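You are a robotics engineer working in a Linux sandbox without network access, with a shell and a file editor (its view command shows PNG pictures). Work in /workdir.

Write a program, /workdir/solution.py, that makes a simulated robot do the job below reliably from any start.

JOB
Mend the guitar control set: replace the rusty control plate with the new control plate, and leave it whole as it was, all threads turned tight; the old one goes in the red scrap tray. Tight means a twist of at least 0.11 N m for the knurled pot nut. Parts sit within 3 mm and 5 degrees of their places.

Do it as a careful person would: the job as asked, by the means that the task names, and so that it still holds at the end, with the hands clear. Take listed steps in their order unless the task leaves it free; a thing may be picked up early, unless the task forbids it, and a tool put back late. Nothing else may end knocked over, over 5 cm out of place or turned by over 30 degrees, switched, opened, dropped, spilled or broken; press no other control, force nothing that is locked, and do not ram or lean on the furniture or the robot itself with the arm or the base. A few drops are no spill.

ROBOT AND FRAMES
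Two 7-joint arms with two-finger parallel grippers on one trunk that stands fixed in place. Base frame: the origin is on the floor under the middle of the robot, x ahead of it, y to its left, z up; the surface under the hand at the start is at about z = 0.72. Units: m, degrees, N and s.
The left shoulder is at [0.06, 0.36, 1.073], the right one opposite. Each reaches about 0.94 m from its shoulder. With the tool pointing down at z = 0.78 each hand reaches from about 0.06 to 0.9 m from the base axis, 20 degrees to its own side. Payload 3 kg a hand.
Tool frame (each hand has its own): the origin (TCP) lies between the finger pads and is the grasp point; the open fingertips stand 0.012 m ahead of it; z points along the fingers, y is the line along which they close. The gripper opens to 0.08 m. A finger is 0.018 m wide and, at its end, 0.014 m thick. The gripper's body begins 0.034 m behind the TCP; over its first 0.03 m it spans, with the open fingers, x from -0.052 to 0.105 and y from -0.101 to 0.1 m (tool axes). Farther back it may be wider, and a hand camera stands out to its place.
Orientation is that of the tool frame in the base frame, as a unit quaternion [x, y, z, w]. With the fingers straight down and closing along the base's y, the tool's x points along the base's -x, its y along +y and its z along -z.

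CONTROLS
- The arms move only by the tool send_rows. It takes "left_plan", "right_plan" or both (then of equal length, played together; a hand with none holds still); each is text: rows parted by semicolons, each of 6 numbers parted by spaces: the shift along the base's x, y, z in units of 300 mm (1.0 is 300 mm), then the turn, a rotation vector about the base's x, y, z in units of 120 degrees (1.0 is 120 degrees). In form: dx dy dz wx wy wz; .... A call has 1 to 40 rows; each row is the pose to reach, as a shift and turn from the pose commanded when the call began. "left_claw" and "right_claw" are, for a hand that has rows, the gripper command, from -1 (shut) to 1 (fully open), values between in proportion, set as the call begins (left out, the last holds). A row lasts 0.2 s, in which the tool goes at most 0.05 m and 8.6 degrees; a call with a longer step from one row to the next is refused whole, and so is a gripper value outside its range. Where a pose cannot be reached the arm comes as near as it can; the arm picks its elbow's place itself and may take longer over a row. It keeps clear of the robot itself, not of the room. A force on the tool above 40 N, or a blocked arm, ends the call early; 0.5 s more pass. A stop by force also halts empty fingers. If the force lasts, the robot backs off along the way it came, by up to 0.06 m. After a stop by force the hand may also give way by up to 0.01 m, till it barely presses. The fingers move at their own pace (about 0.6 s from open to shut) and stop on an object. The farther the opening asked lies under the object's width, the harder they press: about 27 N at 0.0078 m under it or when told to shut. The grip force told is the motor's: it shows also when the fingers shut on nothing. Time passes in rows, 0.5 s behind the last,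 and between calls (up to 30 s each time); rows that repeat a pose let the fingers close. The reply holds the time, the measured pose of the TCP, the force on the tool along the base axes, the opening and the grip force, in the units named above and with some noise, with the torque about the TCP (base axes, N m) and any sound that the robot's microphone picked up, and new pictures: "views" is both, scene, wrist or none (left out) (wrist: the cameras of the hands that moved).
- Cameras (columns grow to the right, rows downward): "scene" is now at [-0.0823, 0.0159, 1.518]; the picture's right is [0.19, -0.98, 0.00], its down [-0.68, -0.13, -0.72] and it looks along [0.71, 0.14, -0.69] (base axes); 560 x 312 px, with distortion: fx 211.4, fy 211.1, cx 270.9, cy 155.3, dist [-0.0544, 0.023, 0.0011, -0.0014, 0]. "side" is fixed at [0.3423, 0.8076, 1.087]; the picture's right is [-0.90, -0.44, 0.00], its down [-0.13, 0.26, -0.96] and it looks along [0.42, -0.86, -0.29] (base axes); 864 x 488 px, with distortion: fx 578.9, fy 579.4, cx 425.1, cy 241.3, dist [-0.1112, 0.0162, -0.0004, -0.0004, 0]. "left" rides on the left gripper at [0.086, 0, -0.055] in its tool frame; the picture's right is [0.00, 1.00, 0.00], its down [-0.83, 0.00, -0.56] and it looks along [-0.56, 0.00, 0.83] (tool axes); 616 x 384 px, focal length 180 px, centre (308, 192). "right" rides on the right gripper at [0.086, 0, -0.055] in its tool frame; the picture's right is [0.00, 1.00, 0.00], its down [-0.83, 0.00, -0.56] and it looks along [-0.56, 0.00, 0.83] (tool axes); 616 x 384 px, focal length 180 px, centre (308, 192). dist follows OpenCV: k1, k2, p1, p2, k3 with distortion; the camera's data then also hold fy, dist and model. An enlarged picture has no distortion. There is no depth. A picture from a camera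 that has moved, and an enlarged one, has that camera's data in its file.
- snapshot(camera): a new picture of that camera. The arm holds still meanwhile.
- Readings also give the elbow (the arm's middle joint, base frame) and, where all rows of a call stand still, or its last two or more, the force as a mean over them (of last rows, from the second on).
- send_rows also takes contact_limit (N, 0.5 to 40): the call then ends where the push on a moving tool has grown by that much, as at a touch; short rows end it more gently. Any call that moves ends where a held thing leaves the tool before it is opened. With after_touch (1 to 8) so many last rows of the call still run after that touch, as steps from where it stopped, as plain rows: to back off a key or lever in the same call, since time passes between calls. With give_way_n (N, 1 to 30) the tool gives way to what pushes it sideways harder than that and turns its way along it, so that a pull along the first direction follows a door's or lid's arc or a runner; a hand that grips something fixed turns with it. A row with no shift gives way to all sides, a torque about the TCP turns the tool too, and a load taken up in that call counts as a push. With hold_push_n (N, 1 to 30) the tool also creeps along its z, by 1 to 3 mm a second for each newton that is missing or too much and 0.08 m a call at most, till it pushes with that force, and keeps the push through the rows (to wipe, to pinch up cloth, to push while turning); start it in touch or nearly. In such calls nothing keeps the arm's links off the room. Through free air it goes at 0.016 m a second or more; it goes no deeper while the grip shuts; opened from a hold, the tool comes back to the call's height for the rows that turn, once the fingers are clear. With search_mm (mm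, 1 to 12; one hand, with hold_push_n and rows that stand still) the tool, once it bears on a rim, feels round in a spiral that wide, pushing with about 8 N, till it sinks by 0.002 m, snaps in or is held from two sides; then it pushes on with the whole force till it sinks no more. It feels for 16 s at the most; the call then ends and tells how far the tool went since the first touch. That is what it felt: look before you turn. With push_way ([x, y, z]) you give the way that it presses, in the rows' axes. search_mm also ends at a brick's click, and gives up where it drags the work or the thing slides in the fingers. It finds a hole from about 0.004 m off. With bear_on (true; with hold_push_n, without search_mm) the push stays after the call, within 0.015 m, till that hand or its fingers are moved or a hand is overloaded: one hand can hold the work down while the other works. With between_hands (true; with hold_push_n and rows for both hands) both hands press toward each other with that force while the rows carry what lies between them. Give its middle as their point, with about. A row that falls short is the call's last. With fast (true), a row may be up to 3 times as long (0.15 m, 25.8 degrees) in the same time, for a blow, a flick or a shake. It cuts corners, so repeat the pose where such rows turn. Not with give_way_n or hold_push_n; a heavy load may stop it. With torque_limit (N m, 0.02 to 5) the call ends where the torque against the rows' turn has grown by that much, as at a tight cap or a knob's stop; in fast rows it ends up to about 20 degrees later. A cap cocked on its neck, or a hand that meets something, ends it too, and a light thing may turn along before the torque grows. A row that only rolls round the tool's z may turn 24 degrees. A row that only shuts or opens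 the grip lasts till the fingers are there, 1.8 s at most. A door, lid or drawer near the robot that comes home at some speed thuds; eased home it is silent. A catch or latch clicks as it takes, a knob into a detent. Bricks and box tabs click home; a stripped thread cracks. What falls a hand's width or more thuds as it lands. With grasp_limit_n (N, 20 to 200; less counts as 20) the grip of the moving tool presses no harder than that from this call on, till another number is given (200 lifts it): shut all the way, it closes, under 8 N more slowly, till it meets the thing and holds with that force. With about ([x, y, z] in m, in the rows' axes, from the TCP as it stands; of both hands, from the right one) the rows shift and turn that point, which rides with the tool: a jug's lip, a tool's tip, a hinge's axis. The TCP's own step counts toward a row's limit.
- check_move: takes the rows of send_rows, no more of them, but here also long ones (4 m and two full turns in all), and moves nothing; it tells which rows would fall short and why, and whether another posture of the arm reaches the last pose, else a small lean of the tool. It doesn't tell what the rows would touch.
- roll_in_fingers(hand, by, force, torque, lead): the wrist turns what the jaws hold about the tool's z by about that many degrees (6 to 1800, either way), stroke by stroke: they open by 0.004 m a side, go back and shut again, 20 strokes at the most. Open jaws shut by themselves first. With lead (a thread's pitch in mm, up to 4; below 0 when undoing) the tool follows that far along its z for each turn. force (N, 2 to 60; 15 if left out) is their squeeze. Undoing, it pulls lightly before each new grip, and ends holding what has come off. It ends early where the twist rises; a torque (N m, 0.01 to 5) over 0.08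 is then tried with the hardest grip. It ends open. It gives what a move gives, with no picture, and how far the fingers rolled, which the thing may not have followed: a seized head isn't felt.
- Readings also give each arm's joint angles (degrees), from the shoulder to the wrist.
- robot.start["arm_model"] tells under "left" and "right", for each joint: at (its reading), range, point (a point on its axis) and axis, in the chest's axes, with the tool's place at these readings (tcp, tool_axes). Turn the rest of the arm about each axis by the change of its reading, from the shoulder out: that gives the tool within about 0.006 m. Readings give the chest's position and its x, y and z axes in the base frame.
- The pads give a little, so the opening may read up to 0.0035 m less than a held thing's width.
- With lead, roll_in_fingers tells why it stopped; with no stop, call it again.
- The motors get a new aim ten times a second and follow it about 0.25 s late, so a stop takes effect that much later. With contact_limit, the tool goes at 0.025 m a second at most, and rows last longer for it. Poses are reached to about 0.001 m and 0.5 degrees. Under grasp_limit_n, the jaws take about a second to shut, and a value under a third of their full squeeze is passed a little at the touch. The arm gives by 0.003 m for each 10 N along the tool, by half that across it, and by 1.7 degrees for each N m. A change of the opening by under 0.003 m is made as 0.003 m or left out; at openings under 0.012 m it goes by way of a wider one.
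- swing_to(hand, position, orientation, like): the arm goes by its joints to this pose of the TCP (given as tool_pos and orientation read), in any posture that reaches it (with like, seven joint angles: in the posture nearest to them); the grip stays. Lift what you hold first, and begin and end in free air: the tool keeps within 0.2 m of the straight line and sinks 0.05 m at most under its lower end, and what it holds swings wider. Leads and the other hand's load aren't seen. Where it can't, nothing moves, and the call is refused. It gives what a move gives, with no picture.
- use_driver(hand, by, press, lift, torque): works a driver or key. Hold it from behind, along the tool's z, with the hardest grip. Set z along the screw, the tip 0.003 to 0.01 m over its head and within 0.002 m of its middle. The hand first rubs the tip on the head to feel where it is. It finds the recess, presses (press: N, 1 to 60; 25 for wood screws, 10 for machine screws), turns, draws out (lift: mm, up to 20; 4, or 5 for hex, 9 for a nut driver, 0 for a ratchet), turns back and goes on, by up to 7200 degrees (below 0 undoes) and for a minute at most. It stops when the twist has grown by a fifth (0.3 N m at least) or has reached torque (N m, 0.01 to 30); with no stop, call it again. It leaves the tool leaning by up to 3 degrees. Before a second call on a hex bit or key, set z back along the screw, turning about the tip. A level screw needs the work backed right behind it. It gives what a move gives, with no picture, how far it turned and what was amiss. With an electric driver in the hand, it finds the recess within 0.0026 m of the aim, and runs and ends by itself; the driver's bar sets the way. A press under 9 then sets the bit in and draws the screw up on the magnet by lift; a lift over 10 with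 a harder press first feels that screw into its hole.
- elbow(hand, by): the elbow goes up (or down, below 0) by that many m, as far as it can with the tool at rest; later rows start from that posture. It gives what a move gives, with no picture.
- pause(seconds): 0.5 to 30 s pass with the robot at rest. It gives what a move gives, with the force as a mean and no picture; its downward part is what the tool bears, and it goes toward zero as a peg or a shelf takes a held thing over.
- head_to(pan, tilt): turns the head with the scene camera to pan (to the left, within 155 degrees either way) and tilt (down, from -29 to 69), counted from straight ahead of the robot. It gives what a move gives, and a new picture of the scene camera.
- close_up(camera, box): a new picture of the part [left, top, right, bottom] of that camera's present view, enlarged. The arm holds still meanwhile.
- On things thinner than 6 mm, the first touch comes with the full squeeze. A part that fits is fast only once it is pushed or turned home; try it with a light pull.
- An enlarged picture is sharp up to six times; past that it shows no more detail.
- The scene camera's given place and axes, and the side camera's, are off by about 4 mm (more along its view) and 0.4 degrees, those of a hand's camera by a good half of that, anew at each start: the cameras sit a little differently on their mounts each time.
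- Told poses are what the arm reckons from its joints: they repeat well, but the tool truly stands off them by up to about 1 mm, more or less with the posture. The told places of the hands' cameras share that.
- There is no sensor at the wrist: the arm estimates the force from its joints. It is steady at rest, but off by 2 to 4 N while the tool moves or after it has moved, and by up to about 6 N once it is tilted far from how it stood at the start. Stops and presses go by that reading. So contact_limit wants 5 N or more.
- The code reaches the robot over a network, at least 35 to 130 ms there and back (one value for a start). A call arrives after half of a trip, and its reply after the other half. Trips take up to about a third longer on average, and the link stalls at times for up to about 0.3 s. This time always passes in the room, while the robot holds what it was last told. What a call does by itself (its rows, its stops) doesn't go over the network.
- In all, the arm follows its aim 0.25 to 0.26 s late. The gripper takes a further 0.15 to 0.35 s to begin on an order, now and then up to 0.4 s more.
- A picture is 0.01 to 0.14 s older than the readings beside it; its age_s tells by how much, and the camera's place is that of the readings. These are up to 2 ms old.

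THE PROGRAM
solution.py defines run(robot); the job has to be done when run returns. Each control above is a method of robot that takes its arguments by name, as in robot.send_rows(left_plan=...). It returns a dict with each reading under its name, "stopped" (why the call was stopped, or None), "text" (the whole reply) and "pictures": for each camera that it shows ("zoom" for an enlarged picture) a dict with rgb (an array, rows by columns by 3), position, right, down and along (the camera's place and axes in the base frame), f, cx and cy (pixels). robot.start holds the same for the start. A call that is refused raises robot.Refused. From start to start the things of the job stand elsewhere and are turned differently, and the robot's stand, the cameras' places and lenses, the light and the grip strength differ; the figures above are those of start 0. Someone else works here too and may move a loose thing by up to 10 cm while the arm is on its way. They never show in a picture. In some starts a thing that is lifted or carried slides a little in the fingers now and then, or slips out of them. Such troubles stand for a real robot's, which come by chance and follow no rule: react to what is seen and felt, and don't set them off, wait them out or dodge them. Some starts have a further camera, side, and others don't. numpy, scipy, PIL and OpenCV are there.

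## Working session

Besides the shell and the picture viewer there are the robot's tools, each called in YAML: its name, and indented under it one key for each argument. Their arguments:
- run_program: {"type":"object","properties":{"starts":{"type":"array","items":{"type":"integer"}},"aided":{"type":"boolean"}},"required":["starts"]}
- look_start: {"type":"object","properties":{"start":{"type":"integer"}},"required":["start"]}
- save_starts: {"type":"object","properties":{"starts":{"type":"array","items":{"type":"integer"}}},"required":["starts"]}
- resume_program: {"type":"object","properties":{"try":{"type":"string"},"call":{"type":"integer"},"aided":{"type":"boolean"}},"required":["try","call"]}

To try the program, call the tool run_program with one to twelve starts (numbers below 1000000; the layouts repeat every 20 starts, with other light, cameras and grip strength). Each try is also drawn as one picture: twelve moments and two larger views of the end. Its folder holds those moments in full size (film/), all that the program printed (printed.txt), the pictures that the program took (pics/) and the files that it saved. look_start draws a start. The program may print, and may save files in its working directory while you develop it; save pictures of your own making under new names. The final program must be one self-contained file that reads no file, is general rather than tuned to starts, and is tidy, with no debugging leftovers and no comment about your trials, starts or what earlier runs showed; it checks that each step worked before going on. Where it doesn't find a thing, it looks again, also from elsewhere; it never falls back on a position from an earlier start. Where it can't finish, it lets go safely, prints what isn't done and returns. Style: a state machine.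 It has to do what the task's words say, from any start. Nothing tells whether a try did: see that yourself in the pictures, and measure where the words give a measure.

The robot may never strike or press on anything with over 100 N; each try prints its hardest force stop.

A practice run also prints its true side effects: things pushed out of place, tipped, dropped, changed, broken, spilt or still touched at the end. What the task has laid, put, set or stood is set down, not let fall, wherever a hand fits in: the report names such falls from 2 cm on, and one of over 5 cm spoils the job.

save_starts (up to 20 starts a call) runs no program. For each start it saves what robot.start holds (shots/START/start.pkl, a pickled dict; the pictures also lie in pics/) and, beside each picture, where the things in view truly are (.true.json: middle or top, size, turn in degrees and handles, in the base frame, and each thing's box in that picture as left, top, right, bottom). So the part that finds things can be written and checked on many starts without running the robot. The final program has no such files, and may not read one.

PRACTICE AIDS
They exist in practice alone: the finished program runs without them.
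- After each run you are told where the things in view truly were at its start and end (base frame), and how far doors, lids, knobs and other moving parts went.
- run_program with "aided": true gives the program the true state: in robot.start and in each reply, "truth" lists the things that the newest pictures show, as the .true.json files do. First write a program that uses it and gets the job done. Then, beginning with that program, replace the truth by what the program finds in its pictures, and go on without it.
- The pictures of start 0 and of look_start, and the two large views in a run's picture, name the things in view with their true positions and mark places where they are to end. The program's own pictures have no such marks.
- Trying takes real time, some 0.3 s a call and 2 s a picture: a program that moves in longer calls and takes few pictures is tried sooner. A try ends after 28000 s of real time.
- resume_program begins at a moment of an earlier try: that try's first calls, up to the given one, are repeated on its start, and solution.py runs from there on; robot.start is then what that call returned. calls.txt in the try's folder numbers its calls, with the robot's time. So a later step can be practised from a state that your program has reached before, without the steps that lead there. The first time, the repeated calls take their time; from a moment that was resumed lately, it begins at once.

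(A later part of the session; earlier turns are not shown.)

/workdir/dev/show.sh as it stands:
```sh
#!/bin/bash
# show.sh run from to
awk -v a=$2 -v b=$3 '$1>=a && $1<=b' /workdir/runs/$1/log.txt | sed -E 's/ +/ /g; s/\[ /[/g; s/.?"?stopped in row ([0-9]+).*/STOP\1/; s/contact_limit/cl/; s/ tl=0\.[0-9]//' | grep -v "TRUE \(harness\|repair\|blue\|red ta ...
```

```bash
cd /workdir/dev; ./show.sh 035_start116 405 530 150 | grep -v "^ *[0-9]* [0-9.]* \(l\|r\) \(1\|12\) " | head -150
```

```text
 405 667.9 TRUE new control plate [0.585, 0.018, 0.771] -91.0 0
 405 667.9 TRUE knurled pot nut [0.584, -0.039, 0.775] -164.0 0
 405 667.9 fit HOLDER [405] q=0.79 [584.9 18.7 729. 0. 0. -90.8] d [0. -0.1 0. 0. 0. -0.2] 
 406 667.9 fit NUT [406] q=0.70 [584.1 -39.3 771.6 0. 0. -90.8] d [0. 0. -0.4 0. 0. 0. ] 
 406 667.9 == pick_up middle nut
 408 670.8 r 3 [0. 0. 6.4 0. 0. 0. ] -> [584. -39. 825.6] h=-0.5 w=24.6 g=0.1 F=[0.2, -2.2, -2.2] Mz=-0.13 
 409 672.5 r 6 [-158.5 -3.5 0.4 0.1 -0.2 -0.3] -> [425.7 -42.9 825.8] h=-1.0 w=24.6 g=0.1 F=[-0.3, -1.9, -2.9] Mz=-0.2 
 410 675.2 r 4 [-0.2 0.4 -42.6 -0.1 0.2 0.2] {'cl': 12} -> [425.3 -42.5 783.4] h=-0.6 w=24.6 g=0.1 F=[-0.2, -2.7, -3.1] Mz=0.11 
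 411 675.2 fit NUT [411] q=0.75 [426. -42.4 720. 0. 0. 43.9] d [0.5 0.1 0. 0. 0. -0. ] 
 412 676.4 r 3 [0.7 0.1 0. -0.1 0.1 -0.2] -> [426. -42.1 783.3] h=-0.9 w=24.6 g=0.0 F=[0.2, -2.0, -2.6] Mz=0.01 
 413 679.1 r 11 [0. -0.3 -43.1 0.3 -0.3 0.1] {'cl': 9} -> [426.1 -41.6 740. ] h=-0.8 w=24.6 g=0.1 F=[0.4, -3.7, -0.8] Mz=-0.02 
 414 681.9 r 15 [0. 0. -15. 0. 0. 0.] {'cl': 5} -> [425.9 -42.5 732.4] h=-0.9 w=24.6 g=0.1 F=[0.0, -2.6, -0.9] Mz=0.15 STOP11
 416 682.6 fit NUT [416] q=0.79 [426. -42.7 720. 0. 0. 43.9] d [-0. -0.3 0. 0. 0. 0. ] 
 418 686.2 r 9 [0. 0. 35. 0. 0. 0.] {'cl': 20} -> [425.9 -42. 768.3] h=-0.8 w=14.7 g=43.2 F=[-1.0, -3.2, -3.2] Mz=-0.1 
 418 686.2 == start_nut middle nut
 419 687.7 r 5 [0. 0. 57.7 0. 0. 0. ] -> [425.6 -42.4 825.9] h=-0.9 w=14.7 g=43.2 F=[0.3, -3.3, -2.7] Mz=-0.02 
 420 689.5 r 6 [114.3 41. 0.1 -0.1 0.2 0.1] -> [540.3 -1.2 826.3] h=-0.8 w=14.7 g=43.0 F=[-1.3, -3.4, -2.8] Mz=-0.07 
 420 689.5 DROP middle nut
 422 691.6 !! SETBACK start_nut the right hand was stopped on its way
 422 691.6 == recover middle nut
 424 693.2 == find middle nut
 424 693.2 - search middle nut 
 425 694.8 r 5 [-40.1 0.6 77.7 -0. 0. 0. ] -> [500.7 -0.6 903.6] h=-0.8 w=10.1 g=0.0 F=[-0.9, -2.2, -1.3] Mz=-0.22 
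 426 694.8 TRUE knurled pot nut [0.515, -0.003, 0.732] -118.0 180
 426 694.8 cand [426] ['0.56 [516.2 -2.9 729. 0. ]', '0.30 [425.2 27.9 729. 0. ]', '0.22 [435. 26.5 729. 0. ]']
 427 696.4 r 4 [15.5 -2.3 -54.6 -0. 0. 0. ] -> [515.9 -3.3 849.1] h=-0.8 w=10.1 g=0.1 F=[-1.7, -2.3, -2.2] Mz=-0.11 
 429 699.8 r 14 [0.3 0.4 -0.1 -0. -0. 90. ] -> [516.2 -2.3 849.3] h=89.4 w=10.1 g=0.0 F=[-1.5, -4.2, -2.9] Mz=-0.14 
 430 699.8 fit NUT [428, 430] q=0.80 [515.5 -3.1 729. 0. 0. -0. ] d [-0.7 -0.2 0. 0. 0. -0. ] 
 430 699.8 == pick_up middle nut
 432 705.2 r 14 [-5.1 1.8 -23.3 -27.4 -15.1 58.4] -> [511.3 -0.8 825.4] h=149.1 tl=29.9 w=23.9 g=0.0 F=[0.0, -3.0, -2.6] Mz=0.11 
 433 707.5 r 4 [-0.1 0.3 -33.2 0. -0.2 0.2] {'cl': 12} -> [511.1 -0.8 792.7] h=149.4 tl=30.2 w=23.9 g=0.0 F=[0.4, -1.5, -1.6] Mz=-0.1 
 434 707.5 fit NUT [434] q=0.77 [515.8 -2.7 729. 0. 0. 0. ] d [0.3 0.4 0. 0. 0. 0.1] 
 435 708.8 r 3 [0.4 0.7 0. 0.1 0.1 -0.1] -> [511.3 0.4 792.7] h=149.4 tl=30.1 w=23.9 g=0.1 F=[0.6, -1.4, -1.8] Mz=-0.1 
 436 709.9 r 3 [0.2 -0.5 0. 0.1 0. -0.1] -> [511.3 0.4 792.8] h=149.3 tl=30.1 w=23.9 g=0.1 F=[0.4, -1.3, -2.0] Mz=-0.1 
 437 712.6 r 11 [0.2 -0.5 -43.6 0.1 0. 0. ] {'cl': 9} -> [511.9 -0.7 749.3] h=149.4 tl=30.1 w=23.9 g=0.1 F=[-1.6, -3.4, -0.1] Mz=0.1 
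 438 714.8 r 15 [0. 0. -15. 0. 0. 0.] {'cl': 5} -> [511.7 -1. 744.2] h=149.3 tl=30.1 w=23.9 g=0.1 F=[0.7, -3.7, 0.8] Mz=0.05 STOP8
 440 716.7 r 3 [-0.4 0.7 0. 0.1 0.2 0. ] -> [511.5 -0. 745. ] h=149.5 tl=29.8 w=23.9 g=0.1 F=[1.0, -2.9, -0.1] Mz=-0.1 
 441 716.7 fit NUT [441] q=0.79 [516. -2.9 729. 0. 0. -0. ] d [0.2 -0.2 0. 0. 0. -0.1] 
 443 720.3 r 9 [0. 0. 35. 0. 0. 0.] {'cl': 20} -> [511.7 0.1 780. ] h=149.2 tl=29.5 w=13.4 g=42.9 F=[-0.4, -3.9, -1.5] Mz=-0.16 
 443 720.3 == park middle nut
 443 720.3 - free_spot middle nut
 444 721.9 r 5 [0. 0. 46. -0. -0. -0.] -> [511.1 -0.4 825.6] h=149.2 tl=29.5 w=13.4 g=43.3 F=[-1.3, -1.3, -2.3] Mz=-0.06 
 445 727.0 r 23 [-51.3 19.1 57.9 34.1 -5.3 -133.9] -> [460.3 19. 883.6] h=12.3 tl=2.6 w=13.4 g=42.8 F=[-1.2, -3.5, -2.8] Mz=-0.03 
 446 728.4 r 4 [-5.3 1.5 5.4 0.1 -2.6 -13.1] -> [455. 20.3 889.4] h=-0.6 w=13.4 g=42.9 F=[-0.1, -1.8, -1.6] Mz=0.03 
 447 728.4 TRUE knurled pot nut [0.454, 0.02, 0.874] 111.0 151
 447 728.4 TRUE rusty control plate [0.593, -0.18, 0.734] -180.0 0
 448 730.3 r 6 [-14.7 57.8 -63.4 0.1 29.5 -0.2] -> [440.2 78.7 826.1] h=-1.0 tl=29.5 w=13.4 g=42.7 F=[-1.8, -2.9, -1.9] Mz=-0.05 
 449 733.3 r 5 [0.1 -0.6 -50.1 0.2 -0. 0.1] {'cl': 12} -> [440.2 77.9 776.2] h=-1.0 tl=29.8 w=13.4 g=42.6 F=[-1.4, -3.1, -4.7] Mz=-0.01 
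 450 735.0 r 6 [0. 0. -26. 0. 0. 0.] {'cl': 9} -> [440.3 77.7 749.8] h=-1.0 tl=29.8 w=13.4 g=43.0 F=[-0.5, -3.5, -4.5] Mz=0.06 
 451 738.9 r 32 [0. 0. -32. 0. 0. 0.] {'cl': 5} -> [440.1 77.5 735.6] h=-1.0 tl=29.8 w=13.4 g=42.9 F=[0.0, -2.6, -3.3] Mz=0.11 STOP17
 453 741.5 r 5 [0. 0. 40. -0. 0. -0.] -> [440. 77.8 775.8] h=-1.0 tl=29.5 w=23.5 g=0.1 F=[-1.3, -3.4, -3.4] Mz=-0.06 
 454 741.5 fit NUT [454] q=0.72 [431.8 77.2 720. 0. 0. -150.3] d [-2.9 -0.5 0. 0. 0. -0. ] 
 454 741.5 == pick_up middle nut
 455 744.5 r 8 [0. 0. 100.2 0. 0. 0. ] -> [440.7 77.9 875.7] h=-1.0 tl=29.5 w=23.5 g=0.0 F=[0.2, -4.8, -4.6] Mz=-0.21 
 456 748.3 r 16 [-20.7 -527.9 124.3 -0.1 -29.5 0.9] o=80 -> [419.2 -449.9 1000.2] h=0.2 w=80.0 g=0.1 F=[-1.1, -3.1, -1.3] Mz=0.03 
 458 752.6 l 13 [12.1 -372.7 -173.6 -0.2 -0.1 -0.9] -> [431.9 77. 825.9] h=-0.5 w=24.6 g=0.2 F=[-0.1, 1.3, -0.3] Mz=-0.08 
 459 755.2 l 4 [-0.1 0.2 -42.7 0.2 -0. -0.3] {'cl': 12} -> [432. 77.7 783.2] h=-1.0 w=24.6 g=0.1 F=[1.1, 0.0, 0.6] Mz=0.09 
 460 755.2 fit NUT [460] q=0.95 [431.6 77.8 720. 0. 0. -150.3] d [-0.1 0.6 0. 0. 0. -0. ] 
 461 758.1 l 11 [-0.4 0.1 -43. -0.5 0. 0.2] {'cl': 9} -> [431.9 77.5 740.8] h=-1.0 w=24.6 g=0.1 F=[0.5, 0.1, 2.0] Mz=0.13 
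 462 761.1 l 15 [0. 0. -15. 0. 0. 0.] {'cl': 5} -> [431.3 76.9 732.2] h=-1.0 w=24.6 g=0.0 F=[0.0, 0.2, 0.2] Mz=0.11 STOP13
 464 763.0 l 3 [0.1 0.8 0. 0.1 -0.1 0.2] -> [431.4 78.1 733.1] h=-0.5 w=24.6 g=0.1 F=[1.3, 0.2, -0.8] Mz=-0.04 
 465 763.0 fit NUT [465] q=0.81 [431.6 77.7 720. 0. 0. -150.3] d [-0.1 -0. 0. 0. 0. 0. ] 
 467 766.4 l 9 [0. 0. 35. 0. 0. 0.] {'cl': 20} -> [431.4 78.4 768.1] h=-0.6 w=13.9 g=42.8 F=[0.5, 0.8, -2.6] Mz=-0.11 
 467 766.4 == start_nut middle nut
 468 768.0 l 5 [0. 0. 57.9 0. -0. 0. ] -> [431.9 78.4 826.2] h=-0.6 w=13.9 g=42.9 F=[0.1, -0.6, -0.8] Mz=-0.09 
 469 770.3 l 9 [153. -63.7 -0.2 0.2 0.1 -0.2] -> [584.8 14. 825.7] h=-0.7 w=13.9 g=42.6 F=[-0.2, 1.5, -1.2] Mz=-0.06 
 470 770.3 TRUE knurled pot nut [0.585, 0.014, 0.816] 113.0 180
 470 770.3 fit HOLDER [470] q=0.79 [584.5 18.4 729. 0. 0. -90.8] d [-0.5 -0.3 0. 0. 0. 0. ] 
 471 772.8 l 9 [-0.4 0.4 -9.7 0. -0.1 48.3] -> [584.2 14.7 815.6] h=47.2 w=13.9 g=43.1 F=[-0.2, 0.6, 0.0] Mz=0.0 
 472 774.5 l 6 [0.2 -0.3 -17.6 -0.1 -0. 0.4] {'cl': 9} -> [584.3 14.2 798.9] h=47.6 w=13.9 g=43.1 F=[0.1, -1.2, 0.1] Mz=0.13 
 473 778.5 l 15 [0. 0. -15. 0. 0. 0.] {'cl': 6} -> [584.2 14.4 785.2] h=47.6 w=13.9 g=42.9 F=[-0.6, 0.4, 0.7] Mz=0.2 STOP15
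 476 783.1 == tighten_nut middle nut
 478 785.4 l 5 [0. 0. 41.4 0. -0. -0. ] -> [584.6 14.5 824.6] h=-222.2 w=23.7 g=0.1 F=[0.4, -0.3, -0.3] Mz=-0.01 
 479 790.5 l 23 [-0.1 -0.1 1. -0.1 -0.1 166.1] -> [584.6 13.8 826.6] h=-56.2 w=23.7 g=0.0 F=[-0.5, -0.7, 0.2] Mz=0.0 
 480 792.9 l 9 [-0.2 0.6 -0.6 0.1 -0.1 55.4] -> [584.5 14.8 826. ] h=-0.6 w=23.7 g=0.2 F=[0.0, 0.1, -0.6] Mz=-0.03 
 481 794.1 l 3 [-0.1 -0.4 -6.5 -0.2 0.1 -0.2] {'cl': 12} -> [584.5 15. 818.5] h=-0.7 w=23.7 g=0.2 F=[0.8, 1.7, 0.0] Mz=0.05 
 482 794.1 TRUE knurled pot nut [0.584, 0.015, 0.775] -110.0 180
 482 794.1 fit HOLDER [482] q=0.73 [584.8 18.7 729. 0. 0. -90.9] d [0.3 0.3 0. 0. 0. -0.2] 
 483 796.6 l 9 [0.2 -0.3 -30. -0.2 0. -0.3] {'cl': 9} -> [584.1 14.7 788.9] h=-1.1 w=23.7 g=0.0 F=[-0.3, 1.0, -0.2] Mz=0.02 
 486 800.6 l 3 [0. 0. 0. 0. 0. 48.8] -> [584.5 14.6 785.7] h=47.9 w=23.7 g=0.0 F=[0.2, -0.8, -1.2] Mz=-0.04 
 491 810.2 l 3 [0.4 0.8 0.9 -0. 0. -0.7] -> [584.3 15.1 786.2] h=47.4 w=25.0 g=0.0 F=[0.1, 0.3, -2.1] Mz=0.0 
 494 815.4 !! SETBACK tighten_nut the middle nut has not caught its thread
 494 815.4 == recover middle nut
 496 818.7 l 10 [0. 0. 38.1 0. 0. 0. ] {'cl': 20} -> [584.7 15.3 825.3] h=-222.7 w=13.9 g=33.8 F=[0.9, 0.5, -3.2] Mz=-0.14 
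 496 818.7 == start_nut middle nut
 497 823.9 l 23 [0. -0.4 0.5 -0.5 -0. 166.3] -> [584.9 14.9 826.8] h=-56.8 w=13.9 g=33.9 F=[-0.3, 0.0, -1.5] Mz=-0.06 
 498 826.4 l 10 [-0.2 -0.2 -0.8 0.1 0.2 55.9] -> [585.2 14.6 826. ] h=-0.7 w=13.9 g=33.4 F=[-0.4, 0.7, -0.5] Mz=-0.05 
 499 827.5 l 3 [-0.5 0.1 -5. 0. 0. -0.3] {'cl': 12} -> [583.3 14.5 820.3] h=-0.8 w=13.9 g=33.2 F=[-0.1, 0.2, -0.7] Mz=0.0 
 500 827.5 TRUE knurled pot nut [0.583, 0.015, 0.809] -68.0 180
 500 827.5 fit HOLDER [500] q=0.77 [584.3 18.3 729. 0. 0. -90.8] d [-0.5 -0.4 0. 0. 0. 0.2] 
 501 830.1 l 9 [1. -0.2 -8.3 -0. -0. 48.4] -> [585.3 14.3 812.1] h=47.3 w=13.9 g=33.4 F=[0.4, -0.9, 0.1] Mz=0.08 
 502 831.2 l 3 [-1. -0. 0. 0.2 -0.2 0.3] -> [584.2 14.1 812.2] h=47.8 w=13.9 g=33.4 F=[1.5, 0.2, 0.3] Mz=0.04 
 503 832.9 l 6 [0.1 0.2 -18.2 -0.4 -0. -0.2] {'cl': 9} -> [584.2 14.5 794.5] h=47.8 w=13.9 g=34.1 F=[-0.2, -0.1, 2.0] Mz=0.15 
 504 835.8 l 15 [0. 0. -15. 0. 0. 0.] {'cl': 6} -> [584.4 14.6 787.2] h=47.8 w=13.9 g=33.2 F=[0.3, 0.6, 1.3] Mz=0.1 STOP11
 507 840.4 == tighten_nut middle nut
 509 842.7 l 5 [0. 0. 40.4 0. -0. -0. ] -> [584. 14.7 825.9] h=-222.5 w=23.9 g=0.0 F=[-0.3, -0.1, -2.6] Mz=-0.2 
 510 847.9 l 23 [0.2 -0.3 0.1 -0.1 0.1 166.3] -> [584.2 14.2 825.4] h=-56.2 w=23.9 g=0.1 F=[-0.8, 0.1, -0.1] Mz=-0.04 
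 511 850.2 l 9 [0.1 0.1 0.6 0.5 -0.1 55.4] -> [584.4 14.6 826.7] h=-0.6 w=23.9 g=0.0 F=[0.5, -1.3, -0.3] Mz=-0.11 
 512 851.4 l 3 [-0.1 -0.3 -7.2 -0.1 0. -0.2] {'cl': 12} -> [584.3 13.9 819.3] h=-0.7 w=23.9 g=0.0 F=[2.2, 0.3, 1.2] Mz=-0.01 
 513 851.4 TRUE knurled pot nut [0.585, 0.014, 0.775] 71.0 180
 513 851.4 fit HOLDER [513] q=0.80 [584.7 18.3 729. 0. 0. -90.8] d [0.4 0. 0. 0. 0. -0. ] 
 514 852.8 l 3 [0.4 0.4 0. -0.1 0. -0.1] -> [584.3 13.9 819.4] h=-0.7 w=23.9 g=0.0 F=[2.2, 0.3, 1.2] Mz=-0.01 
 515 853.9 l 3 [0.4 0.4 -0.1 -0.2 0. -0.1] -> [585.6 14.9 819.2] h=-1.3 w=23.9 g=0.2 F=[-0.5, -1.1, -0.1] Mz=0.02 
 516 856.2 l 9 [-0.9 -0.6 -30.7 0.3 -0.1 0.5] {'cl': 9} -> [584.6 14.4 788.5] h=-0.9 w=23.9 g=0.1 F=[-0.7, -0.9, -0.1] Mz=0.03 
 519 859.9 l 3 [0. 0. 0. 0. 0. 48.5] -> [583.7 13.9 785.3] h=48.2 w=23.9 g=0.1 F=[1.1, -0.6, -0.2] Mz=-0.03 
 520 861.0 l 3 [1. 0.4 0.7 -0.1 -0.4 -0.5] -> [584.9 14.7 786.7] h=47.4 w=23.9 g=0.1 F=[0.1, -0.8, 0.2] Mz=-0.07 
 521 862.2 l 3 [-0.2 -0.4 -0.7 0. 0.3 0.2] -> [584.8 14.5 785.5] h=47.4 w=23.9 g=0.0 F=[-1.1, 0.4, 0.1] Mz=0.04 
 526 871.7 l 3 [-0. 0.5 1.1 -0.2 -0.1 -0.3] -> [585.3 14.3 786.5] h=47.4 w=25.0 g=0.0 F=[-1.7, 0.2, -0.3] Mz=-0.07 
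```

```bash
cd /workdir/dev; grep -n "TRUE kn\|TRUE.*knob\|DROP\|SETBACK\|==" /workdir/runs/035_start123/log.txt | sed -E 's/^[0-9]+: *//; s/ +/ /g' | awk '$1>=55 && $1<=100 || $1>=520 && $1<=620' | cut -c1-110 | head -70; echo; ./show.sh 035_start123 524 582 150 | head -70
```

```text
58 94.9 == park middle knob
60 96.9 DROP middle knob
62 99.2 !! SETBACK park the right hand was stopped on its way
62 99.2 == recover middle knob
64 101.2 == find middle knob
66 102.6 TRUE knurled pot nut [0.734, -0.034, 0.775] -90.0 0
66 102.6 TRUE knurled pot nut [0.734, -0.088, 0.775] -90.0 0
66 102.6 TRUE knurled control knob [0.629, -0.034, 0.729] 6.0 90
74 114.6 == undo_nut outer nut
520 884.2 == press_knob outer knob
524 887.8 TRUE knurled control knob [0.733, -0.086, 0.791] -111.0 0
527 895.4 == pick_up middle knob
531 903.2 TRUE knurled pot nut [0.734, -0.032, 0.775] -117.0 0
531 903.2 TRUE knurled pot nut [0.733, -0.086, 0.775] -122.0 0
531 903.2 TRUE knurled control knob [0.733, -0.086, 0.79] -111.0 0
533 907.2 !! SETBACK pick_up the right hand was stopped on its way
533 907.2 == recover middle knob
535 912.0 == pick_up middle knob
548 928.8 == park middle knob
551 934.5 TRUE knurled control knob [0.598, -0.026, 0.876] -83.0 69
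558 947.2 TRUE knurled control knob [0.591, -0.032, 0.73] -70.0 0
558 947.2 == pick_up middle knob
574 971.6 == fit_knob middle knob
577 975.4 TRUE knurled control knob [0.739, -0.033, 0.815] -71.0 1
580 997.0 !! SETBACK fit_knob the middle knob does not go onto its shaft
580 997.0 == recover middle knob
583 1000.1 == fit_knob middle knob
584 1000.1 TRUE knurled control knob [0.738, -0.034, 0.816] -71.0 11
589 1023.5 !! SETBACK fit_knob the middle knob does not go onto its shaft
589 1023.5 == recover middle knob
592 1026.5 == find holder
594 1028.4 TRUE knurled control knob [0.738, -0.028, 0.838] -70.0 14
596 1031.9 TRUE knurled control knob [0.734, -0.024, 0.838] 19.0 14
596 1031.9 == park middle knob
598 1035.6 TRUE knurled control knob [0.609, -0.026, 0.878] -71.0 14
606 1048.1 TRUE knurled control knob [0.617, -0.036, 0.73] -70.0 0
606 1048.1 == pick_up middle knob
615 1062.6 == fit_knob middle knob
618 1066.2 TRUE knurled control knob [0.739, -0.033, 0.816] -70.0 0
619 1067.9 !! SETBACK fit_knob the right hand was stopped on its way
619 1067.9 == recover middle knob

 524 887.8 TRUE knurled control knob [0.733, -0.086, 0.791] -111.0 0
 524 887.8 fit HOLDER [524] q=0.87 [733.7 -28.2 729. 0. 0. -91.2] d [-0.1 -0.1 0. 0. 0. 0. ] 
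 525 889.4 r 4 [0. -0.1 -9.4 0. -0. 0.1] {'cl': 9} -> [732.4 -86.3 817.8] h=-0.8 w=0.0 g=27.8 F=[0.0, 0.2, -1.1] Mz=-0.01 
 526 894.2 r 24 [0. 0. -24. 0. 0. 0.] {'cl': 26} -> [733. -85.9 811.9] h=-0.8 w=0.0 g=28.0 F=[-0.6, -0.2, 2.1] Mz=-0.07 ['heard: snap',STOP21
 527 895.4 r 3 [0. 0. 15.4 0. 0. 0. ] -> [732.4 -86. 827. ] h=-0.8 w=0.0 g=28.5 F=[0.5, -0.4, -0.8] Mz=0.04 
 527 895.4 == pick_up middle knob
 528 896.6 r 1 [0. 0. 0. 0. 0. 0.] o=28 -> [732.4 -86. 827. ] h=-0.8 w=27.9 g=0.0 F=[0.5, -0.1, -0.8] Mz=0.04 
 529 900.6 r 17 [-104.1 53.3 -1. 16.1 -15.6 92.3] -> [628. -33. 826.3] h=92.5 tl=20.1 w=27.9 g=0.1 F=[-0.2, 0.3, -1.5] Mz=0.09 
 530 903.2 r 4 [0.3 0.3 -40.6 -0.1 0.3 0.1] {'cl': 12} -> [628.6 -32.7 784.9] h=92.3 tl=20.1 w=27.9 g=0.1 F=[-0.7, 1.3, -1.2] Mz=0.14 
 531 903.2 TRUE knurled pot nut [0.734, -0.032, 0.775] -117.0 0
 531 903.2 TRUE knurled pot nut [0.733, -0.086, 0.775] -122.0 0
 531 903.2 TRUE knurled control knob [0.733, -0.086, 0.79] -111.0 0
 531 903.2 fit KNOB [531] q=0.88 [627.9 -25.7 729.7 90. 0. 5.2] d [-0.1 -1. 0. 0. 0. 2.7] 
 532 904.5 r 3 [-0. -0.9 0. -0.1 -0.2 2.9] -> [628.8 -33.7 785. ] h=94.9 tl=19.7 w=27.9 g=0.0 F=[-0.5, 1.0, -1.9] Mz=-0.03 
 533 907.2 r 11 [-0.2 0.1 -42.3 0.3 -0.3 0.2] {'cl': 9} -> [628.7 -32.9 744.2] h=95.7 tl=20.2 w=27.9 g=0.1 F=[-2.5, -0.7, -0.2] Mz=0.07 STOP11
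 533 907.2 !! SETBACK pick_up the right hand was stopped on its way
 533 907.2 == recover middle knob
 534 908.0 r 1 [0. 0. 0. 0. 0. 0.] -> [628.7 -32.9 744.2] h=95.7 tl=20.2 w=27.9 g=0.0 F=[-2.5, -0.6, -0.3] Mz=0.08 
 535 912.0 r 17 [0. 0. 81.8 0. 0. 0. ] -> [628.9 -33.4 825.7] h=95.5 tl=20.2 w=27.9 g=0.1 F=[0.0, -0.3, -1.7] Mz=-0.21 
 535 912.0 == pick_up middle knob
 536 912.8 r 1 [0. 0. 0. 0. 0. 0.] o=28 -> [628.9 -33.2 825.6] h=95.5 tl=20.2 w=27.9 g=0.0 F=[0.0, -0.4, -1.8] Mz=-0.19 
 537 915.4 r 4 [-0.3 -0.4 -39.9 -0.2 0.1 -0.3] {'cl': 12} -> [628.5 -32.7 785.7] h=95.5 tl=20.2 w=27.9 g=0.0 F=[0.2, 0.6, -1.4] Mz=0.14 
 538 915.4 fit KNOB [538] q=0.96 [628. -25.7 729.7 90. 0. 5.2] d [0.2 -0. 0. 0. 0. -0. ] 
 539 916.7 r 3 [0.3 -0.9 0. -0.2 0.1 -0.3] -> [628.4 -33.9 786.1] h=95.1 tl=19.7 w=27.9 g=0.0 F=[0.2, 0.2, -0.5] Mz=0.11 
 540 917.9 r 3 [0.4 0.3 -0.4 0.3 0.2 0.1] -> [628.4 -33.9 786. ] h=95.0 tl=20.3 w=27.9 g=0.1 F=[0.3, 0.3, -0.7] Mz=0.02 
 541 920.7 r 11 [0.4 0.3 -43.3 -0.3 -0.4 0.1] {'cl': 9} -> [629.8 -33. 743.5] h=95.3 tl=19.6 w=27.9 g=0.0 F=[-1.8, 0.0, 1.0] Mz=0.02 
 542 921.9 r 15 [0. 0. -15. 0. 0. 0.] {'cl': 5} -> [630. -33. 743.8] h=95.2 tl=19.6 w=27.9 g=0.1 F=[-1.3, -0.5, -1.3] Mz=0.01 STOP3
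 543 922.7 r 1 [0. 0. 0.8 0. 0. 0. ] -> [629.7 -33.1 744.4] h=95.6 tl=19.6 w=27.9 g=0.1 F=[-1.4, -0.7, -1.3] Mz=-0.06 
 544 923.9 r 3 [-0.9 -0.5 0. 0.4 0.2 -0.4] -> [628.6 -34.3 744.4] h=95.0 tl=20.1 w=27.9 g=0.0 F=[-0.4, 0.1, -2.0] Mz=0.02 
 545 925.1 r 3 [0.2 0.7 0. -0.1 0.1 0.2] -> [628.7 -33.3 744.7] h=95.0 tl=20.1 w=27.9 g=0.1 F=[0.0, 0.2, -1.8] Mz=-0.02 
 546 925.1 fit KNOB [546] q=0.66 [628.1 -26.2 729.7 90. 0. 5.1] d [0. -0.5 0. 0. 0. -0.1] 
 547 926.4 r 1 [0. 0. 0. 0. 0. 0.] o=0 {'grasp_limit_n': 200} -> [628.8 -33.4 744.3] h=95.2 tl=20.0 w=17.2 g=36.2 F=[0.2, 0.1, -1.0] Mz=0.01 
 548 928.8 r 9 [0. 0. 35. 0. 0. 0.] {'cl': 20} -> [628.3 -33.5 779.1] h=95.0 tl=20.1 w=17.2 g=35.9 F=[0.7, 1.7, -2.3] Mz=-0.03 
 548 928.8 == park middle knob
 548 928.8 - free_spot middle knob
 549 930.4 r 5 [0. 0. 46.9 0. -0. -0. ] -> [628.9 -33.1 825.5] h=95.0 tl=20.1 w=17.2 g=35.9 F=[0.4, -0.1, -0.9] Mz=0.1 
 550 934.5 r 17 [-25.2 7.5 63.5 -16.7 15.4 -95.1] -> [603.4 -26.3 889.8] h=-1.1 w=17.2 g=36.0 F=[0.2, 0.6, -3.2] Mz=-0.07 
 551 934.5 TRUE knurled control knob [0.598, -0.026, 0.876] -83.0 69
 552 936.7 r 7 [-7.1 -5.8 -63.8 0.9 38.1 -0.1] -> [596.3 -31.3 825.5] h=-1.0 tl=38.1 w=17.2 g=36.1 F=[0.2, 1.0, -1.4] Mz=0.04 
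 553 939.8 r 5 [-0. -0.8 -51.6 -0.3 -0.1 0. ] {'cl': 12} -> [596.5 -32.4 774.5] h=-1.3 tl=38.1 w=17.2 g=36.7 F=[0.5, 2.8, -2.1] Mz=0.18 
 554 941.6 r 6 [0. 0. -26. 0. 0. 0.] {'cl': 9} -> [596.9 -32.5 748.1] h=-1.3 tl=38.1 w=17.2 g=35.8 F=[0.2, 0.8, -1.7] Mz=0.04 
 555 944.4 r 32 [0. 0. -32. 0. 0. 0.] {'cl': 5} -> [596.1 -32.3 740.7] h=-1.3 tl=38.1 w=17.2 g=36.4 F=[-0.1, 1.7, -1.4] Mz=0.18 STOP11
 556 945.5 r 1 [0. 0. 0. 0. 0. 0.] o=27 -> [596.1 -32.3 740.7] h=-1.3 tl=38.1 w=27.2 g=0.1 F=[-0.1, 1.6, -1.7] Mz=0.18 
 557 947.2 r 5 [0. 0. 40. -0. 0. 0.] -> [596.6 -32.3 781. ] h=-1.3 tl=38.1 w=27.2 g=0.1 F=[0.3, 3.8, -2.1] Mz=0.04 
 558 947.2 TRUE knurled control knob [0.591, -0.032, 0.73] -70.0 0
 558 947.2 fit KNOB [558] q=0.44 [588.3 -32.1 729. 0. 0. -92.4] d [0.8 -0.1 0. 0. 0. -1.1] 
 558 947.2 == pick_up middle knob
 559 948.7 r 1 [0. 0. 0. 0. 0. 0.] o=28 -> [596.6 -32.3 780.9] h=-1.3 tl=38.1 w=27.2 g=0.1 F=[0.3, 3.8, -2.0] Mz=0.07 
 560 950.3 r 5 [0. 0. 45.1 -0. 0. 0. ] -> [596.1 -32.5 825.5] h=-1.3 tl=38.1 w=27.2 g=0.1 F=[-0.2, 2.1, -0.8] Mz=-0.03 
 561 952.3 r 7 [-7.8 0.4 0.5 -0.6 -38.1 0. ] -> [589. -31.8 826.7] h=-1.1 w=27.2 g=0.1 F=[0.0, 0.0, -1.4] Mz=-0.07 
 562 954.6 r 4 [-0.7 -0.3 -33.7 0.1 -0. -0. ] {'cl': 12} -> [587.7 -32.4 792.6] h=-1.1 w=27.2 g=0.1 F=[-0.3, -1.4, -0.9] Mz=0.13 
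 563 954.6 fit KNOB [563] q=0.43 [585.1 -32.7 729. 0. 0. -92.2] d [-3.2 -0.6 0. 0. 0. 0.2] 
 564 956.0 r 3 [-2.6 -0.3 0.4 0.1 -0. 0.2] {'cl': 12} -> [585.7 -32.3 792.6] h=-1.1 w=27.2 g=0.2 F=[-0.1, -1.3, -0.5] Mz=-0.03 
 565 957.1 r 3 [-0.6 -0.4 0. -0.3 0. 0.2] -> [585.1 -32.8 793.2] h=-0.6 w=27.2 g=0.1 F=[0.1, -0.6, -0.6] Mz=0.01 
 566 958.3 r 3 [0. 0.1 -0.6 0.1 -0. -0.4] -> [584.9 -32.7 792.2] h=-1.0 w=27.2 g=0.0 F=[-0.1, -0.2, -0.9] Mz=-0.12 
 567 961.1 r 11 [0.2 -0. -42.2 0.1 -0. 0.1] {'cl': 9} -> [584.7 -32. 750.2] h=-1.0 w=27.2 g=0.0 F=[2.0, 0.5, -0.3] Mz=0.1 
 568 964.7 r 15 [0. 0. -15. 0. 0. 0.] {'cl': 5} -> [585. -32.5 735.7] h=-1.0 w=27.2 g=0.0 F=[0.3, -0.5, -0.8] Mz=0.03 
 569 965.7 r 2 [0. 0. 7.3 0. 0. 0. ] -> [584.6 -32.5 741.9] h=-1.0 w=27.2 g=0.1 F=[0.3, -0.4, -1.1] Mz=-0.12 
 570 966.9 r 3 [0.5 -0.2 0. 0.1 -0. 0.1] -> [585.3 -33.1 742.5] h=-1.1 w=27.2 g=0.1 F=[0.0, 0.4, -1.2] Mz=-0.02 
 571 968.1 r 3 [-0.2 0.4 -0.6 -0.5 0. 0.2] -> [585.5 -32.6 741.5] h=-0.6 w=27.2 g=0.1 F=[0.1, 0.4, -0.8] Mz=0.02 
 572 968.1 fit KNOB [572] q=0.32 [583.6 -32.9 729. 0. 0. -90.6] d [-1.5 -0.2 0. 0. 0. 1.5] 
 573 969.2 r 1 [0. 0. 0. 0. 0. 0.] o=0 {'grasp_limit_n': 200} -> [585.5 -32.6 741.6] h=-0.6 w=17.5 g=35.5 F=[0.2, 0.5, -0.6] Mz=0.02 
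 574 971.6 r 9 [0. 0. 35. 0. 0. 0.] {'cl': 20} -> [584.8 -33. 776.8] h=-0.6 w=17.5 g=35.8 F=[0.8, 0.6, -1.0] Mz=0.02 
 574 971.6 == fit_knob middle knob
 575 973.2 r 5 [0. 0. 49.2 0. -0. -0. ] -> [585. -32.5 826.4] h=-0.6 w=17.5 g=36.1 F=[0.4, 0.3, -0.8] Mz=-0.07 
 576 975.4 r 8 [149. 0.4 1.2 0.1 -0. -0.6] -> [734.1 -32.2 826.9] h=-1.1 w=17.5 g=35.4 F=[0.0, 1.0, -1.2] Mz=-0.12 
 577 975.4 TRUE knurled control knob [0.739, -0.033, 0.815] -71.0 1
 577 975.4 fit HOLDER [577] q=0.76 [733.9 -28.4 729. 0. 0. -91.3] d [0.2 -0.2 0. 0. 0. -0.1] 
 578 977.2 r 5 [0.1 -0.2 -14.3 0.2 -0.2 -0.1] {'cl': 9} -> [734.5 -32.1 815. ] h=-1.1 w=17.5 g=35.9 F=[-1.4, 0.4, 3.5] Mz=0.06 
 579 979.8 r 28 [0. 0. -28. 0. 0. 0.] {'cl': 10} -> [735.5 -31.8 813.8] h=-1.1 w=17.5 g=35.8 F=[-0.5, 1.1, 0.0] Mz=-0.13 STOP10
```

```bash
cd /workdir/dev; cat slips.py | head -30; python3 slips.py 2>&1 | tail -40
```

```text
import sys,re,glob
for d in sorted(glob.glob('/workdir/runs/'+sys.argv[1]+'*')):
    w0=None;st='';out=[];gs=[]
    for l in open(d+'/log.txt'):
        if '==' in l: st=l.split('==')[1].strip()
        m=re.search(r' w=([\d.]+) g=([\d.]+)',l)
        if not m: continue
        w,g=float(m[1]),float(m[2])
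        if g>10 and w>5: gs.append(g)
        if ' o=' in l: w0=w if g>10 else None; continue
        if w0 and abs(w-w0)>0.35: out.append(f"   {l.split()[0]} {st} {w0}->{w} "+re.sub(r' +',' ',l.split('->')[0][14:]));w0=w
    print(d.split('/')[-1],'grip',sorted(gs)[len(gs)//2] if gs else '');print('\n'.join(out))
Traceback (most recent call last):
  File "/workdir/dev/slips.py", line 2, in <module>
    for d in sorted(glob.glob('/workdir/runs/'+sys.argv[1]+'*')):
                                               ~~~~~~~~^^^
IndexError: list index out of range
```

```bash
cd /workdir/runs; ls | cut -c1-3 | uniq -c | tr '\n' ' '; echo; for d in *; do [ -f $d/log.txt ] || continue; if ! grep -q "DROP" $d/log.txt; then n=$(grep -c "== inspect" $d/log.txt); s=$(grep "SETBACK" $d/log.txt | sed -E 's/^ *([0-9]+) +[0-9.]+ !! SETBACK/\1/' | cut -c1-60 | head -3 | tr '\n' ';'); echo "$d $n $s"; fi; done | head -90
```

```text
      1 002       1 003       1 004       1 005       1 006       1 007       1 008       1 009       1 010       1 011       1 012       3 013       2 014       2 015       1 016       1 017       1 018      10 019       1 020       1 021       1 022       1 023       1 024       3 025       3 026      10 027       8 028       2 029       8 030       7 031       6 032       6 033       6 034       8 035 
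006_start2 0 
007_start2 0 
008_start2 0 
009_start2 0 
010_start2 0 
011_start2 0 
012_start2 0 
013_start13 0 
013_start17 0 
013_start5 0 
014_start2 0 
014_start4 0 
015_start2 0 289 fit_plate the new plate does not go down over the pots;
015_start4 1 
016_start4 0 
017_start2 0 
018_start2 0 
019_start0 1 
019_start1 0 408 tighten_nut the middle nut is not to be seen;
019_start10 1 
019_start11 1 
019_start3 0 360 tighten_nut the middle nut is not in the fingers;
019_start5 0 377 tighten_nut the middle nut is not to be seen;
019_start6 0 416 push_knob the fingers met nothing beside the outer knob;
019_start7 1 
019_start8 0 41 survey the tray is not to be seen;
019_start9 1 
020_start6 0 
021_start9 0 
022_start6 0 
023_start6 0 
024_start9 0 
025_start0 0 
025_start1 0 
025_start6 0 
026_start0 1 427 tighten_nut the outer nut does not get tight;
026_start1 1 366 pick_up the middle nut is not where it was;
026_start6 1 440 tighten_nut the outer nut does not get tight;671 fit_knob the middle knob does not go onto its shaft;
027_start12 1 252 fit_plate the new plate does not pass the shafts;370 pick_up the middle nut is not where it was;483 fit_knob the right hand was stopped on its way;
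027_start13 1 278 pick_up the outer nut is not where it was;
027_start14 1 
027_start15 1 
027_start16 1 
027_start17 1 
027_start18 1 58 park the right hand was stopped on its way;
027_start3 1 235 fit_plate the left hand was stopped on its way;
027_start5 1 
027_start8 1 241 fit_plate the new plate does not pass the shafts;
029_start6 0 
029_start9 0 
```

```bash
cd /workdir/dev; ./show.sh 035_start123 603 616 150 | grep -v " r "; cat src/b_vision.py
```

```text
 606 1048.1 TRUE knurled control knob [0.617, -0.036, 0.73] -70.0 0
 606 1048.1 fit KNOB [606] q=0.47 [610.4 -34.8 729. 0. 0. -91.8] d [-3.7 0.7 0. 0. 0. 0.9] 
 606 1048.1 == pick_up middle knob
 609 1051.2 fit KNOB [609] q=0.46 [610.7 -34.8 729. 0. 0. -91.2] d [0.3 0. 0. 0. 0. 0.6] 
 613 1058.7 fit KNOB [613] q=0.39 [607. -34.2 729. 0. 0. -89.7] d [-3.7 0.5 0. 0. 0. 1.5] 
 615 1062.6 == fit_knob middle knob

# ---------------------------------------------------------------- vision

class View:
    """A hand camera's picture with the pose of the hand that took it."""

    def __init__(self, picture, hand, opening, mount):
        self.image = cv2.GaussianBlur(np.asarray(picture["rgb"], np.float32)[..., :3], (0, 0), 0.8)
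        self.focal, self.centre = picture["f"], np.array([picture["cx"], picture["cy"]]) - 0.5
        self.hand = hand
        self.set_mount(mount)
        self.open_sight = np.ones(self.image.shape[:2], np.uint8)
        self.block_out(fingers(opening), hand)

    def block_out(self, shape, pose):
        for _, vertices in placed(shape, pose):
            hide(self.open_sight, self.project(vertices))

    def set_mount(self, mount):
        """The mount is the camera's shift and rotation vector from its nominal place, in the tool frame."""
        self.eye = point_on(self.hand, *(CAMERA_PLACE + mount[:3]))
        self.axes = CAMERA_AXES @ (turn_of(self.hand) * Rotation.from_rotvec(mount[3:], degrees=True)).as_matrix().T

    def project(self, points):
        seen = (points - self.eye) @ self.axes.T
        return self.focal * seen[..., :2] / np.maximum(seen[..., 2:], 1e-3) + self.centre

    def same_sight(self, pose, z):
        """The pose, shifted along its line of sight to the height z."""
        return np.r_[self.eye + (pose[:3] - self.eye) * (z - self.eye[2]) / (pose[2] - self.eye[2]), pose[3:]]

    def colours(self, pixels):
        pixels = pixels.astype(np.float32)
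        return cv2.remap(self.image, pixels[..., 0], pixels[..., 1], cv2.INTER_LINEAR, borderMode=cv2.BORDER_REPLICATE)

    def shows(self, pixels, sight=None):
        sight = self.open_sight if sight is None else sight
        inner = np.clip(pixels, 3, np.array(sight.shape[::-1]) - 4)
        index = inner.round().astype(int)
        return (inner == pixels).all(-1) & (sight[index[..., 1], index[..., 0]] > 0)

    def overhead(self, grid, z):
        """The picture laid on the level plane at z, and where it is valid."""
        pixels = self.project(np.dstack([grid, np.full(grid.shape[:2], z)]))
        valid = cv2.erode(self.shows(pixels).astype(np.uint8), np.ones((3, 3), np.uint8))
        return self.colours(pixels), valid.astype(np.float32)


def hide(sight, pixels):
    outline = cv2.convexHull(np.clip(pixels, -5000, 5000).round().astype(np.int32))
    cv2.fillConvexPoly(sight, outline, 0)
    cv2.polylines(sight, [outline], True, 0, 4)


def stations(line, spacing):
    """Even steps along a line: their segments, shares of those, and normals."""
    steps = np.diff(line, axis=0)
    lengths = np.linalg.norm(steps, axis=1) + 1e-9
    run = np.r_[0, np.cumsum(lengths)]
    marks = np.arange(min(spacing, run[-1]) / 2, min(run[-1], 2000 * spacing), spacing)
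    segment = np.clip(np.searchsorted(run, marks) - 1, 0, len(steps) - 1)
    normals = steps[segment][:, ::-1] * [1, -1] / lengths[segment, None]
    return segment, ((marks - run[segment]) / lengths[segment])[:, None], normals


def visible_edges(view, shape, pose):
    """Points on the edges that the view should show, in the shape's frame, and their normals in the picture."""
    sight, points, normals = view.open_sight.copy(), [], []
    for (kind, own), (_, vertices) in zip(shape, placed(shape, pose)):
        pixels = view.project(vertices)
        order = np.arange(len(own))
        if kind != "loop":
            order = cv2.convexHull(pixels.astype(np.float32), returnPoints=False)[:, 0]
        if kind != "cover":
            order = np.r_[order, order[0]]
            segment, share, across = stations(pixels[order], 4.0)
            spots = own[order[segment]] * (1 - share) + own[order[segment + 1]] * share
            shown = view.shows(view.project(pose[:3] + turn_of(pose).apply(spots)), sight)
            points.append(spots[shown])
            normals.append(across[shown])
        if kind != "loop":
            hide(sight, pixels)
    return np.vstack(points), np.vstack(normals)


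def nearest_edges(view, pixels, normals, reach):
    """How far along each normal the picture has an edge, and how clear that edge is."""
    if not len(pixels):
        return np.zeros(0), np.zeros(0)
    offsets = np.arange(-reach - 1.5, reach + 1.6, 0.5)
    colours = view.colours(pixels[:, None] + normals[:, None] * offsets[None, :, None])
    slope = np.linalg.norm(colours[:, 4:] - colours[:, :-4], axis=2)
    contrast = slope / (np.linalg.norm(colours[:, 2:-2], axis=2) + 60)
    before, here, after, offsets = slope[:, :-2], slope[:, 1:-1], slope[:, 2:], offsets[3:-3]
    merit = np.minimum(contrast[:, 1:-1], 0.25) ** 0.7 * (here >= before) * (here > after)
    best = np.arange(len(pixels)), (merit * np.exp(-(offsets / reach) ** 2)).argmax(1)
    fine = 0.25 * (before - after)[best] / np.minimum((before - 2 * here + after)[best], -1e-6)
    found = merit[best] > 0
    return found * (offsets[best[1]] + fine), found * np.clip(contrast[:, 1:-1][best] / 0.12, 0, 1)


def fit(views, shape, pose, spread, reaches=(12, 8, 6, 4, 3, 2, 2), mount=None):
    """Moves a pose, within its spread, till the shape's edges lie on the pictures' edges.

    Returns the pose and the share of the edges that the pictures confirm. A mount that is given is fitted too,
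    in place.
    """
    first = np.r_[pose, [] if mount is None else mount]
    spread = np.r_[spread, [] if mount is None else [3 * MM] * 3 + [0.4] * 3]
    state, free = first.copy(), np.flatnonzero(spread)

    def pixels_at(values, edges):
        for view in views if mount is not None else ():
            view.set_mount(values[6:])
        turn = turn_of(values[:6]).as_matrix()
        return [view.project(points @ turn.T + values[:3]) for view, (points, _) in zip(views, edges)]

    for reach in reaches:
        edges = [visible_edges(view, shape, state[:6]) for view in views]
        normals = np.vstack([across for _, across in edges])
        if len(normals) < 15:
            return np.array(pose, float), 0.0
        pixels = pixels_at(state, edges)
        misses, clarity = np.hstack([nearest_edges(view, spots, across, reach)
                                     for view, spots, (_, across) in zip(views, pixels, edges)])
        nudged = [np.vstack(pixels_at(state + nudge, edges)) for nudge in 1e-3 * np.diag(spread)[free]]
        slopes = np.array([((spots - np.vstack(pixels)) * normals).sum(1) / 1e-3 for spots in nudged]).T
        step, strayed = np.zeros(len(free)), (state - first)[free] / spread[free]
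        for softness in (reach / 2, reach / 3, reach / 4, reach / 4):
            weights = clarity / (1 + ((misses - slopes @ step) / max(softness, 0.6)) ** 2) ** 2 / 4
            step = np.linalg.solve(slopes.T @ (slopes * weights[:, None]) + np.eye(len(free)),
                                   slopes.T @ (weights * misses) - strayed)
        state[free] += step * spread[free]
        pixels_at(state, edges)
    if mount is not None:
        mount[:] = state[6:]
    return state[:6], float(np.mean(clarity * (abs(misses - slopes @ step) < 1.2)))


def best_fit(views, shape, guesses, spread):
    """The best fit from several guesses; the first one stands unless another is clearly better."""
    results = [fit(views, shape, guess, spread) for guess in guesses]
    best = max(results, key=lambda result: result[1])
    return best if best[1] > results[0][1] + 0.03 else results[0]


def level_grid(centre, radius, cell):
    steps = np.arange(-radius, radius + cell / 2, cell)
    return np.dstack(np.meshgrid(centre[0] + steps, centre[1] + steps))


def level_maps(views, grid, z):
    """The views' mean log colours on a level plane, their edges (strength and doubled direction), and what they show."""
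    logs, edges, count = 0.0, 0.0, 0.0
    for view in views:
        colours, valid = view.overhead(grid, z)
        colours, valid = np.log(colours + 20), valid[..., None]
        down, across = np.gradient(colours, axis=(0, 1))
        xx, yy, xy = (across ** 2).sum(2), (down ** 2).sum(2), (across * down).sum(2)
        edges = edges + np.dstack([xx - yy, 2 * xy]) / (xx + yy + 0.008)[..., None] * valid
        logs, count = logs + colours * valid, count + valid
    share = 1 / np.maximum(count, 1)
    return logs * share, cv2.GaussianBlur(edges * share, (0, 0), 1.0), np.minimum(count[..., 0], 1)


def stencils(outline, yaw, cell):
    """The edges of an outline that is turned by yaw, the area within it and a band round it."""
    size = int(np.linalg.norm(outline[:, :2], axis=1).max() / cell) + 6
    line = yawed(yaw).apply(np.vstack([outline, outline[0]]))[:, :2] / cell + size
    segment, share, normals = stations(line, 0.5)
    column, row = (line[segment] * (1 - share) + line[segment + 1] * share).round().astype(int).T
    edges = np.zeros((2 * size + 1, 2 * size + 1, 2), np.float32)
    np.add.at(edges, (row, column), np.c_[normals[:, 0] ** 2 - normals[:, 1] ** 2, 2 * normals.prod(1)])
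    area = cv2.fillConvexPoly(np.zeros(edges.shape[:2], np.float32), line.round().astype(np.int32), 1.0)
    band = cv2.dilate(area, np.ones((9, 9), np.uint8)) - cv2.dilate(area, np.ones((3, 3), np.uint8))
    return edges / len(segment), area / area.sum(), band / band.sum()


def overlap(field, stencil):
    return cv2.filter2D(field.astype(np.float32), -1, stencil, borderType=cv2.BORDER_CONSTANT)


def candidates(views, look, centre, radius, count=3):
    """The likeliest level poses, at the centre's height, of a thing with that look, each with its merit."""
    grid = level_grid(centre, radius, look.cell)
    maps = [level_maps(views, grid, centre[2] + outline[0, 2]) for outline in look.outlines]
    logs, _, shown = maps[0]
    tint = logs @ look.tint
    tint = (tint - np.median(tint[shown > 0])) * shown if shown.any() else shown
    merit, best_yaw = np.full(shown.shape, -1.0), np.zeros(shown.shape)
    for yaw in range(0, look.yaw_period, 5):
        edges, areas, bands = zip(*(stencils(outline, yaw, look.cell) for outline in look.outlines))
        match = sum(overlap(field[..., k], stencil[..., k])
                    for (_, field, _), stencil in zip(maps, edges) for k in (0, 1)) / len(maps)
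        match += 0.4 * np.tanh(overlap(tint, areas[0] - bands[0]) / 0.5)
        best_yaw[match > merit] = wrap(yaw)
        merit = np.maximum(merit, match)
    found = []
    for _ in range(count):
        index = np.unravel_index(merit.argmax(), merit.shape)
        found.append((level_pose(np.r_[grid[index], centre[2]], best_yaw[index]), float(merit[index])))
        merit[np.linalg.norm(grid - grid[index], axis=2) < 14 * look.cell] = -1.0
    return found



def edge_distances(view):
    """For each of twelve directions, how far every pixel is from an edge that faces that way."""
    logs = 100 * np.log(view.image + 20)
    across, down = (cv2.Sobel(logs, cv2.CV_32F, *order) for order in ((1, 0), (0, 1)))
    edges = (cv2.Canny(across.astype(np.int16), down.astype(np.int16), 25, 50, L2gradient=True) > 0) & (view.open_sight > 0)
    doubled = np.arctan2(2 * (across * down).sum(2), (across ** 2 - down ** 2).sum(2))
    blanks = [~edges | (np.cos(doubled - way * np.pi / 6) < 0.82) for way in range(12)]
    return np.array([cv2.distanceTransform(blank.astype(np.uint8), cv2.DIST_L2, 3) for blank in blanks])


def fallen_plate_poses(views, last, scatter, ground):
    """Likely poses of a plate that lies anyhow near its last pose, above the heights that ground() gives.

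    Random poses climb toward the pictures' edges, and the best ones are kept.
    """
    spots, ahead = [], []
    for outline, spacing in [(PLATE_RIM, 11.4 * MM)] + [(cut, 10 * MM) for cut in PLATE_CUTS]:
        line = np.vstack([outline, outline[0]])
        segment, share, normals = stations(line[:, :2], spacing)
        spots.append(line[segment] * (1 - share) + line[segment + 1] * share)
        ahead.append(spots[-1] + MM * np.cross(UP, np.c_[normals, np.zeros(len(normals))]))
    spots, ahead, maps = np.vstack(spots), np.vstack(ahead), [edge_distances(view) for view in views]
    weights, on_rim = np.where(abs(spots[:, 0]) > 66 * MM, 3, 1), (abs(spots[:, 1]) > 6 * MM)

    def score(poses, reach):
        turns = Rotation.from_euler("xyz", poses[:, 3:], degrees=True).as_matrix().transpose(0, 2, 1)
        points = poses[:, None, :3] + spots @ turns
        total = -1.0 * len(views) * (ground(points) > points[..., 2] + reach / 2 * MM) @ on_rim
        for view, distances in zip(views, maps):
            pixels = view.project(points)
            along = view.project(poses[:, None, :3] + ahead @ turns) - pixels
            way = np.round(np.arctan2(along[..., 0], -along[..., 1]) * 12 / np.pi).astype(int) % 12
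            index = np.clip(pixels, 0, np.array(distances.shape[:0:-1]) - 1).round().astype(int)
            total += np.maximum(1 - distances[way, index[..., 1], index[..., 0]] / reach, 0) @ weights
        return total

    random = np.random.default_rng(0)
    poses = random.normal([*last[:2], 0, 0, 0, last[5]], [scatter, scatter, 0, 32, 8, scatter / MM], (50000, 6))
    poses[:, 2] = random.uniform(TABLE_Z, BOARD_Z + SHAFT_TOP + 5 * MM, len(poses))
    for reach, keep in ((12, 600), (9, 300), (7, 150), (5, 80), (4, 40)):
        poses = poses[np.argsort(-score(poses, reach))[:keep]]
        for _ in range(3):
            steps = random.normal(0, np.array([4 * MM] * 3 + [14, 4, 4]) * (reach - 2) / 10, (12, keep, 6))
            trials = np.concatenate([[poses], poses + steps])
            trials[..., 3] = np.clip(trials[..., 3], -90, 90)
            poses = trials[score(trials.reshape(-1, 6), reach).reshape(-1, keep).argmax(0), np.arange(keep)]
    return poses[np.argsort(-score(poses, 3))]
```

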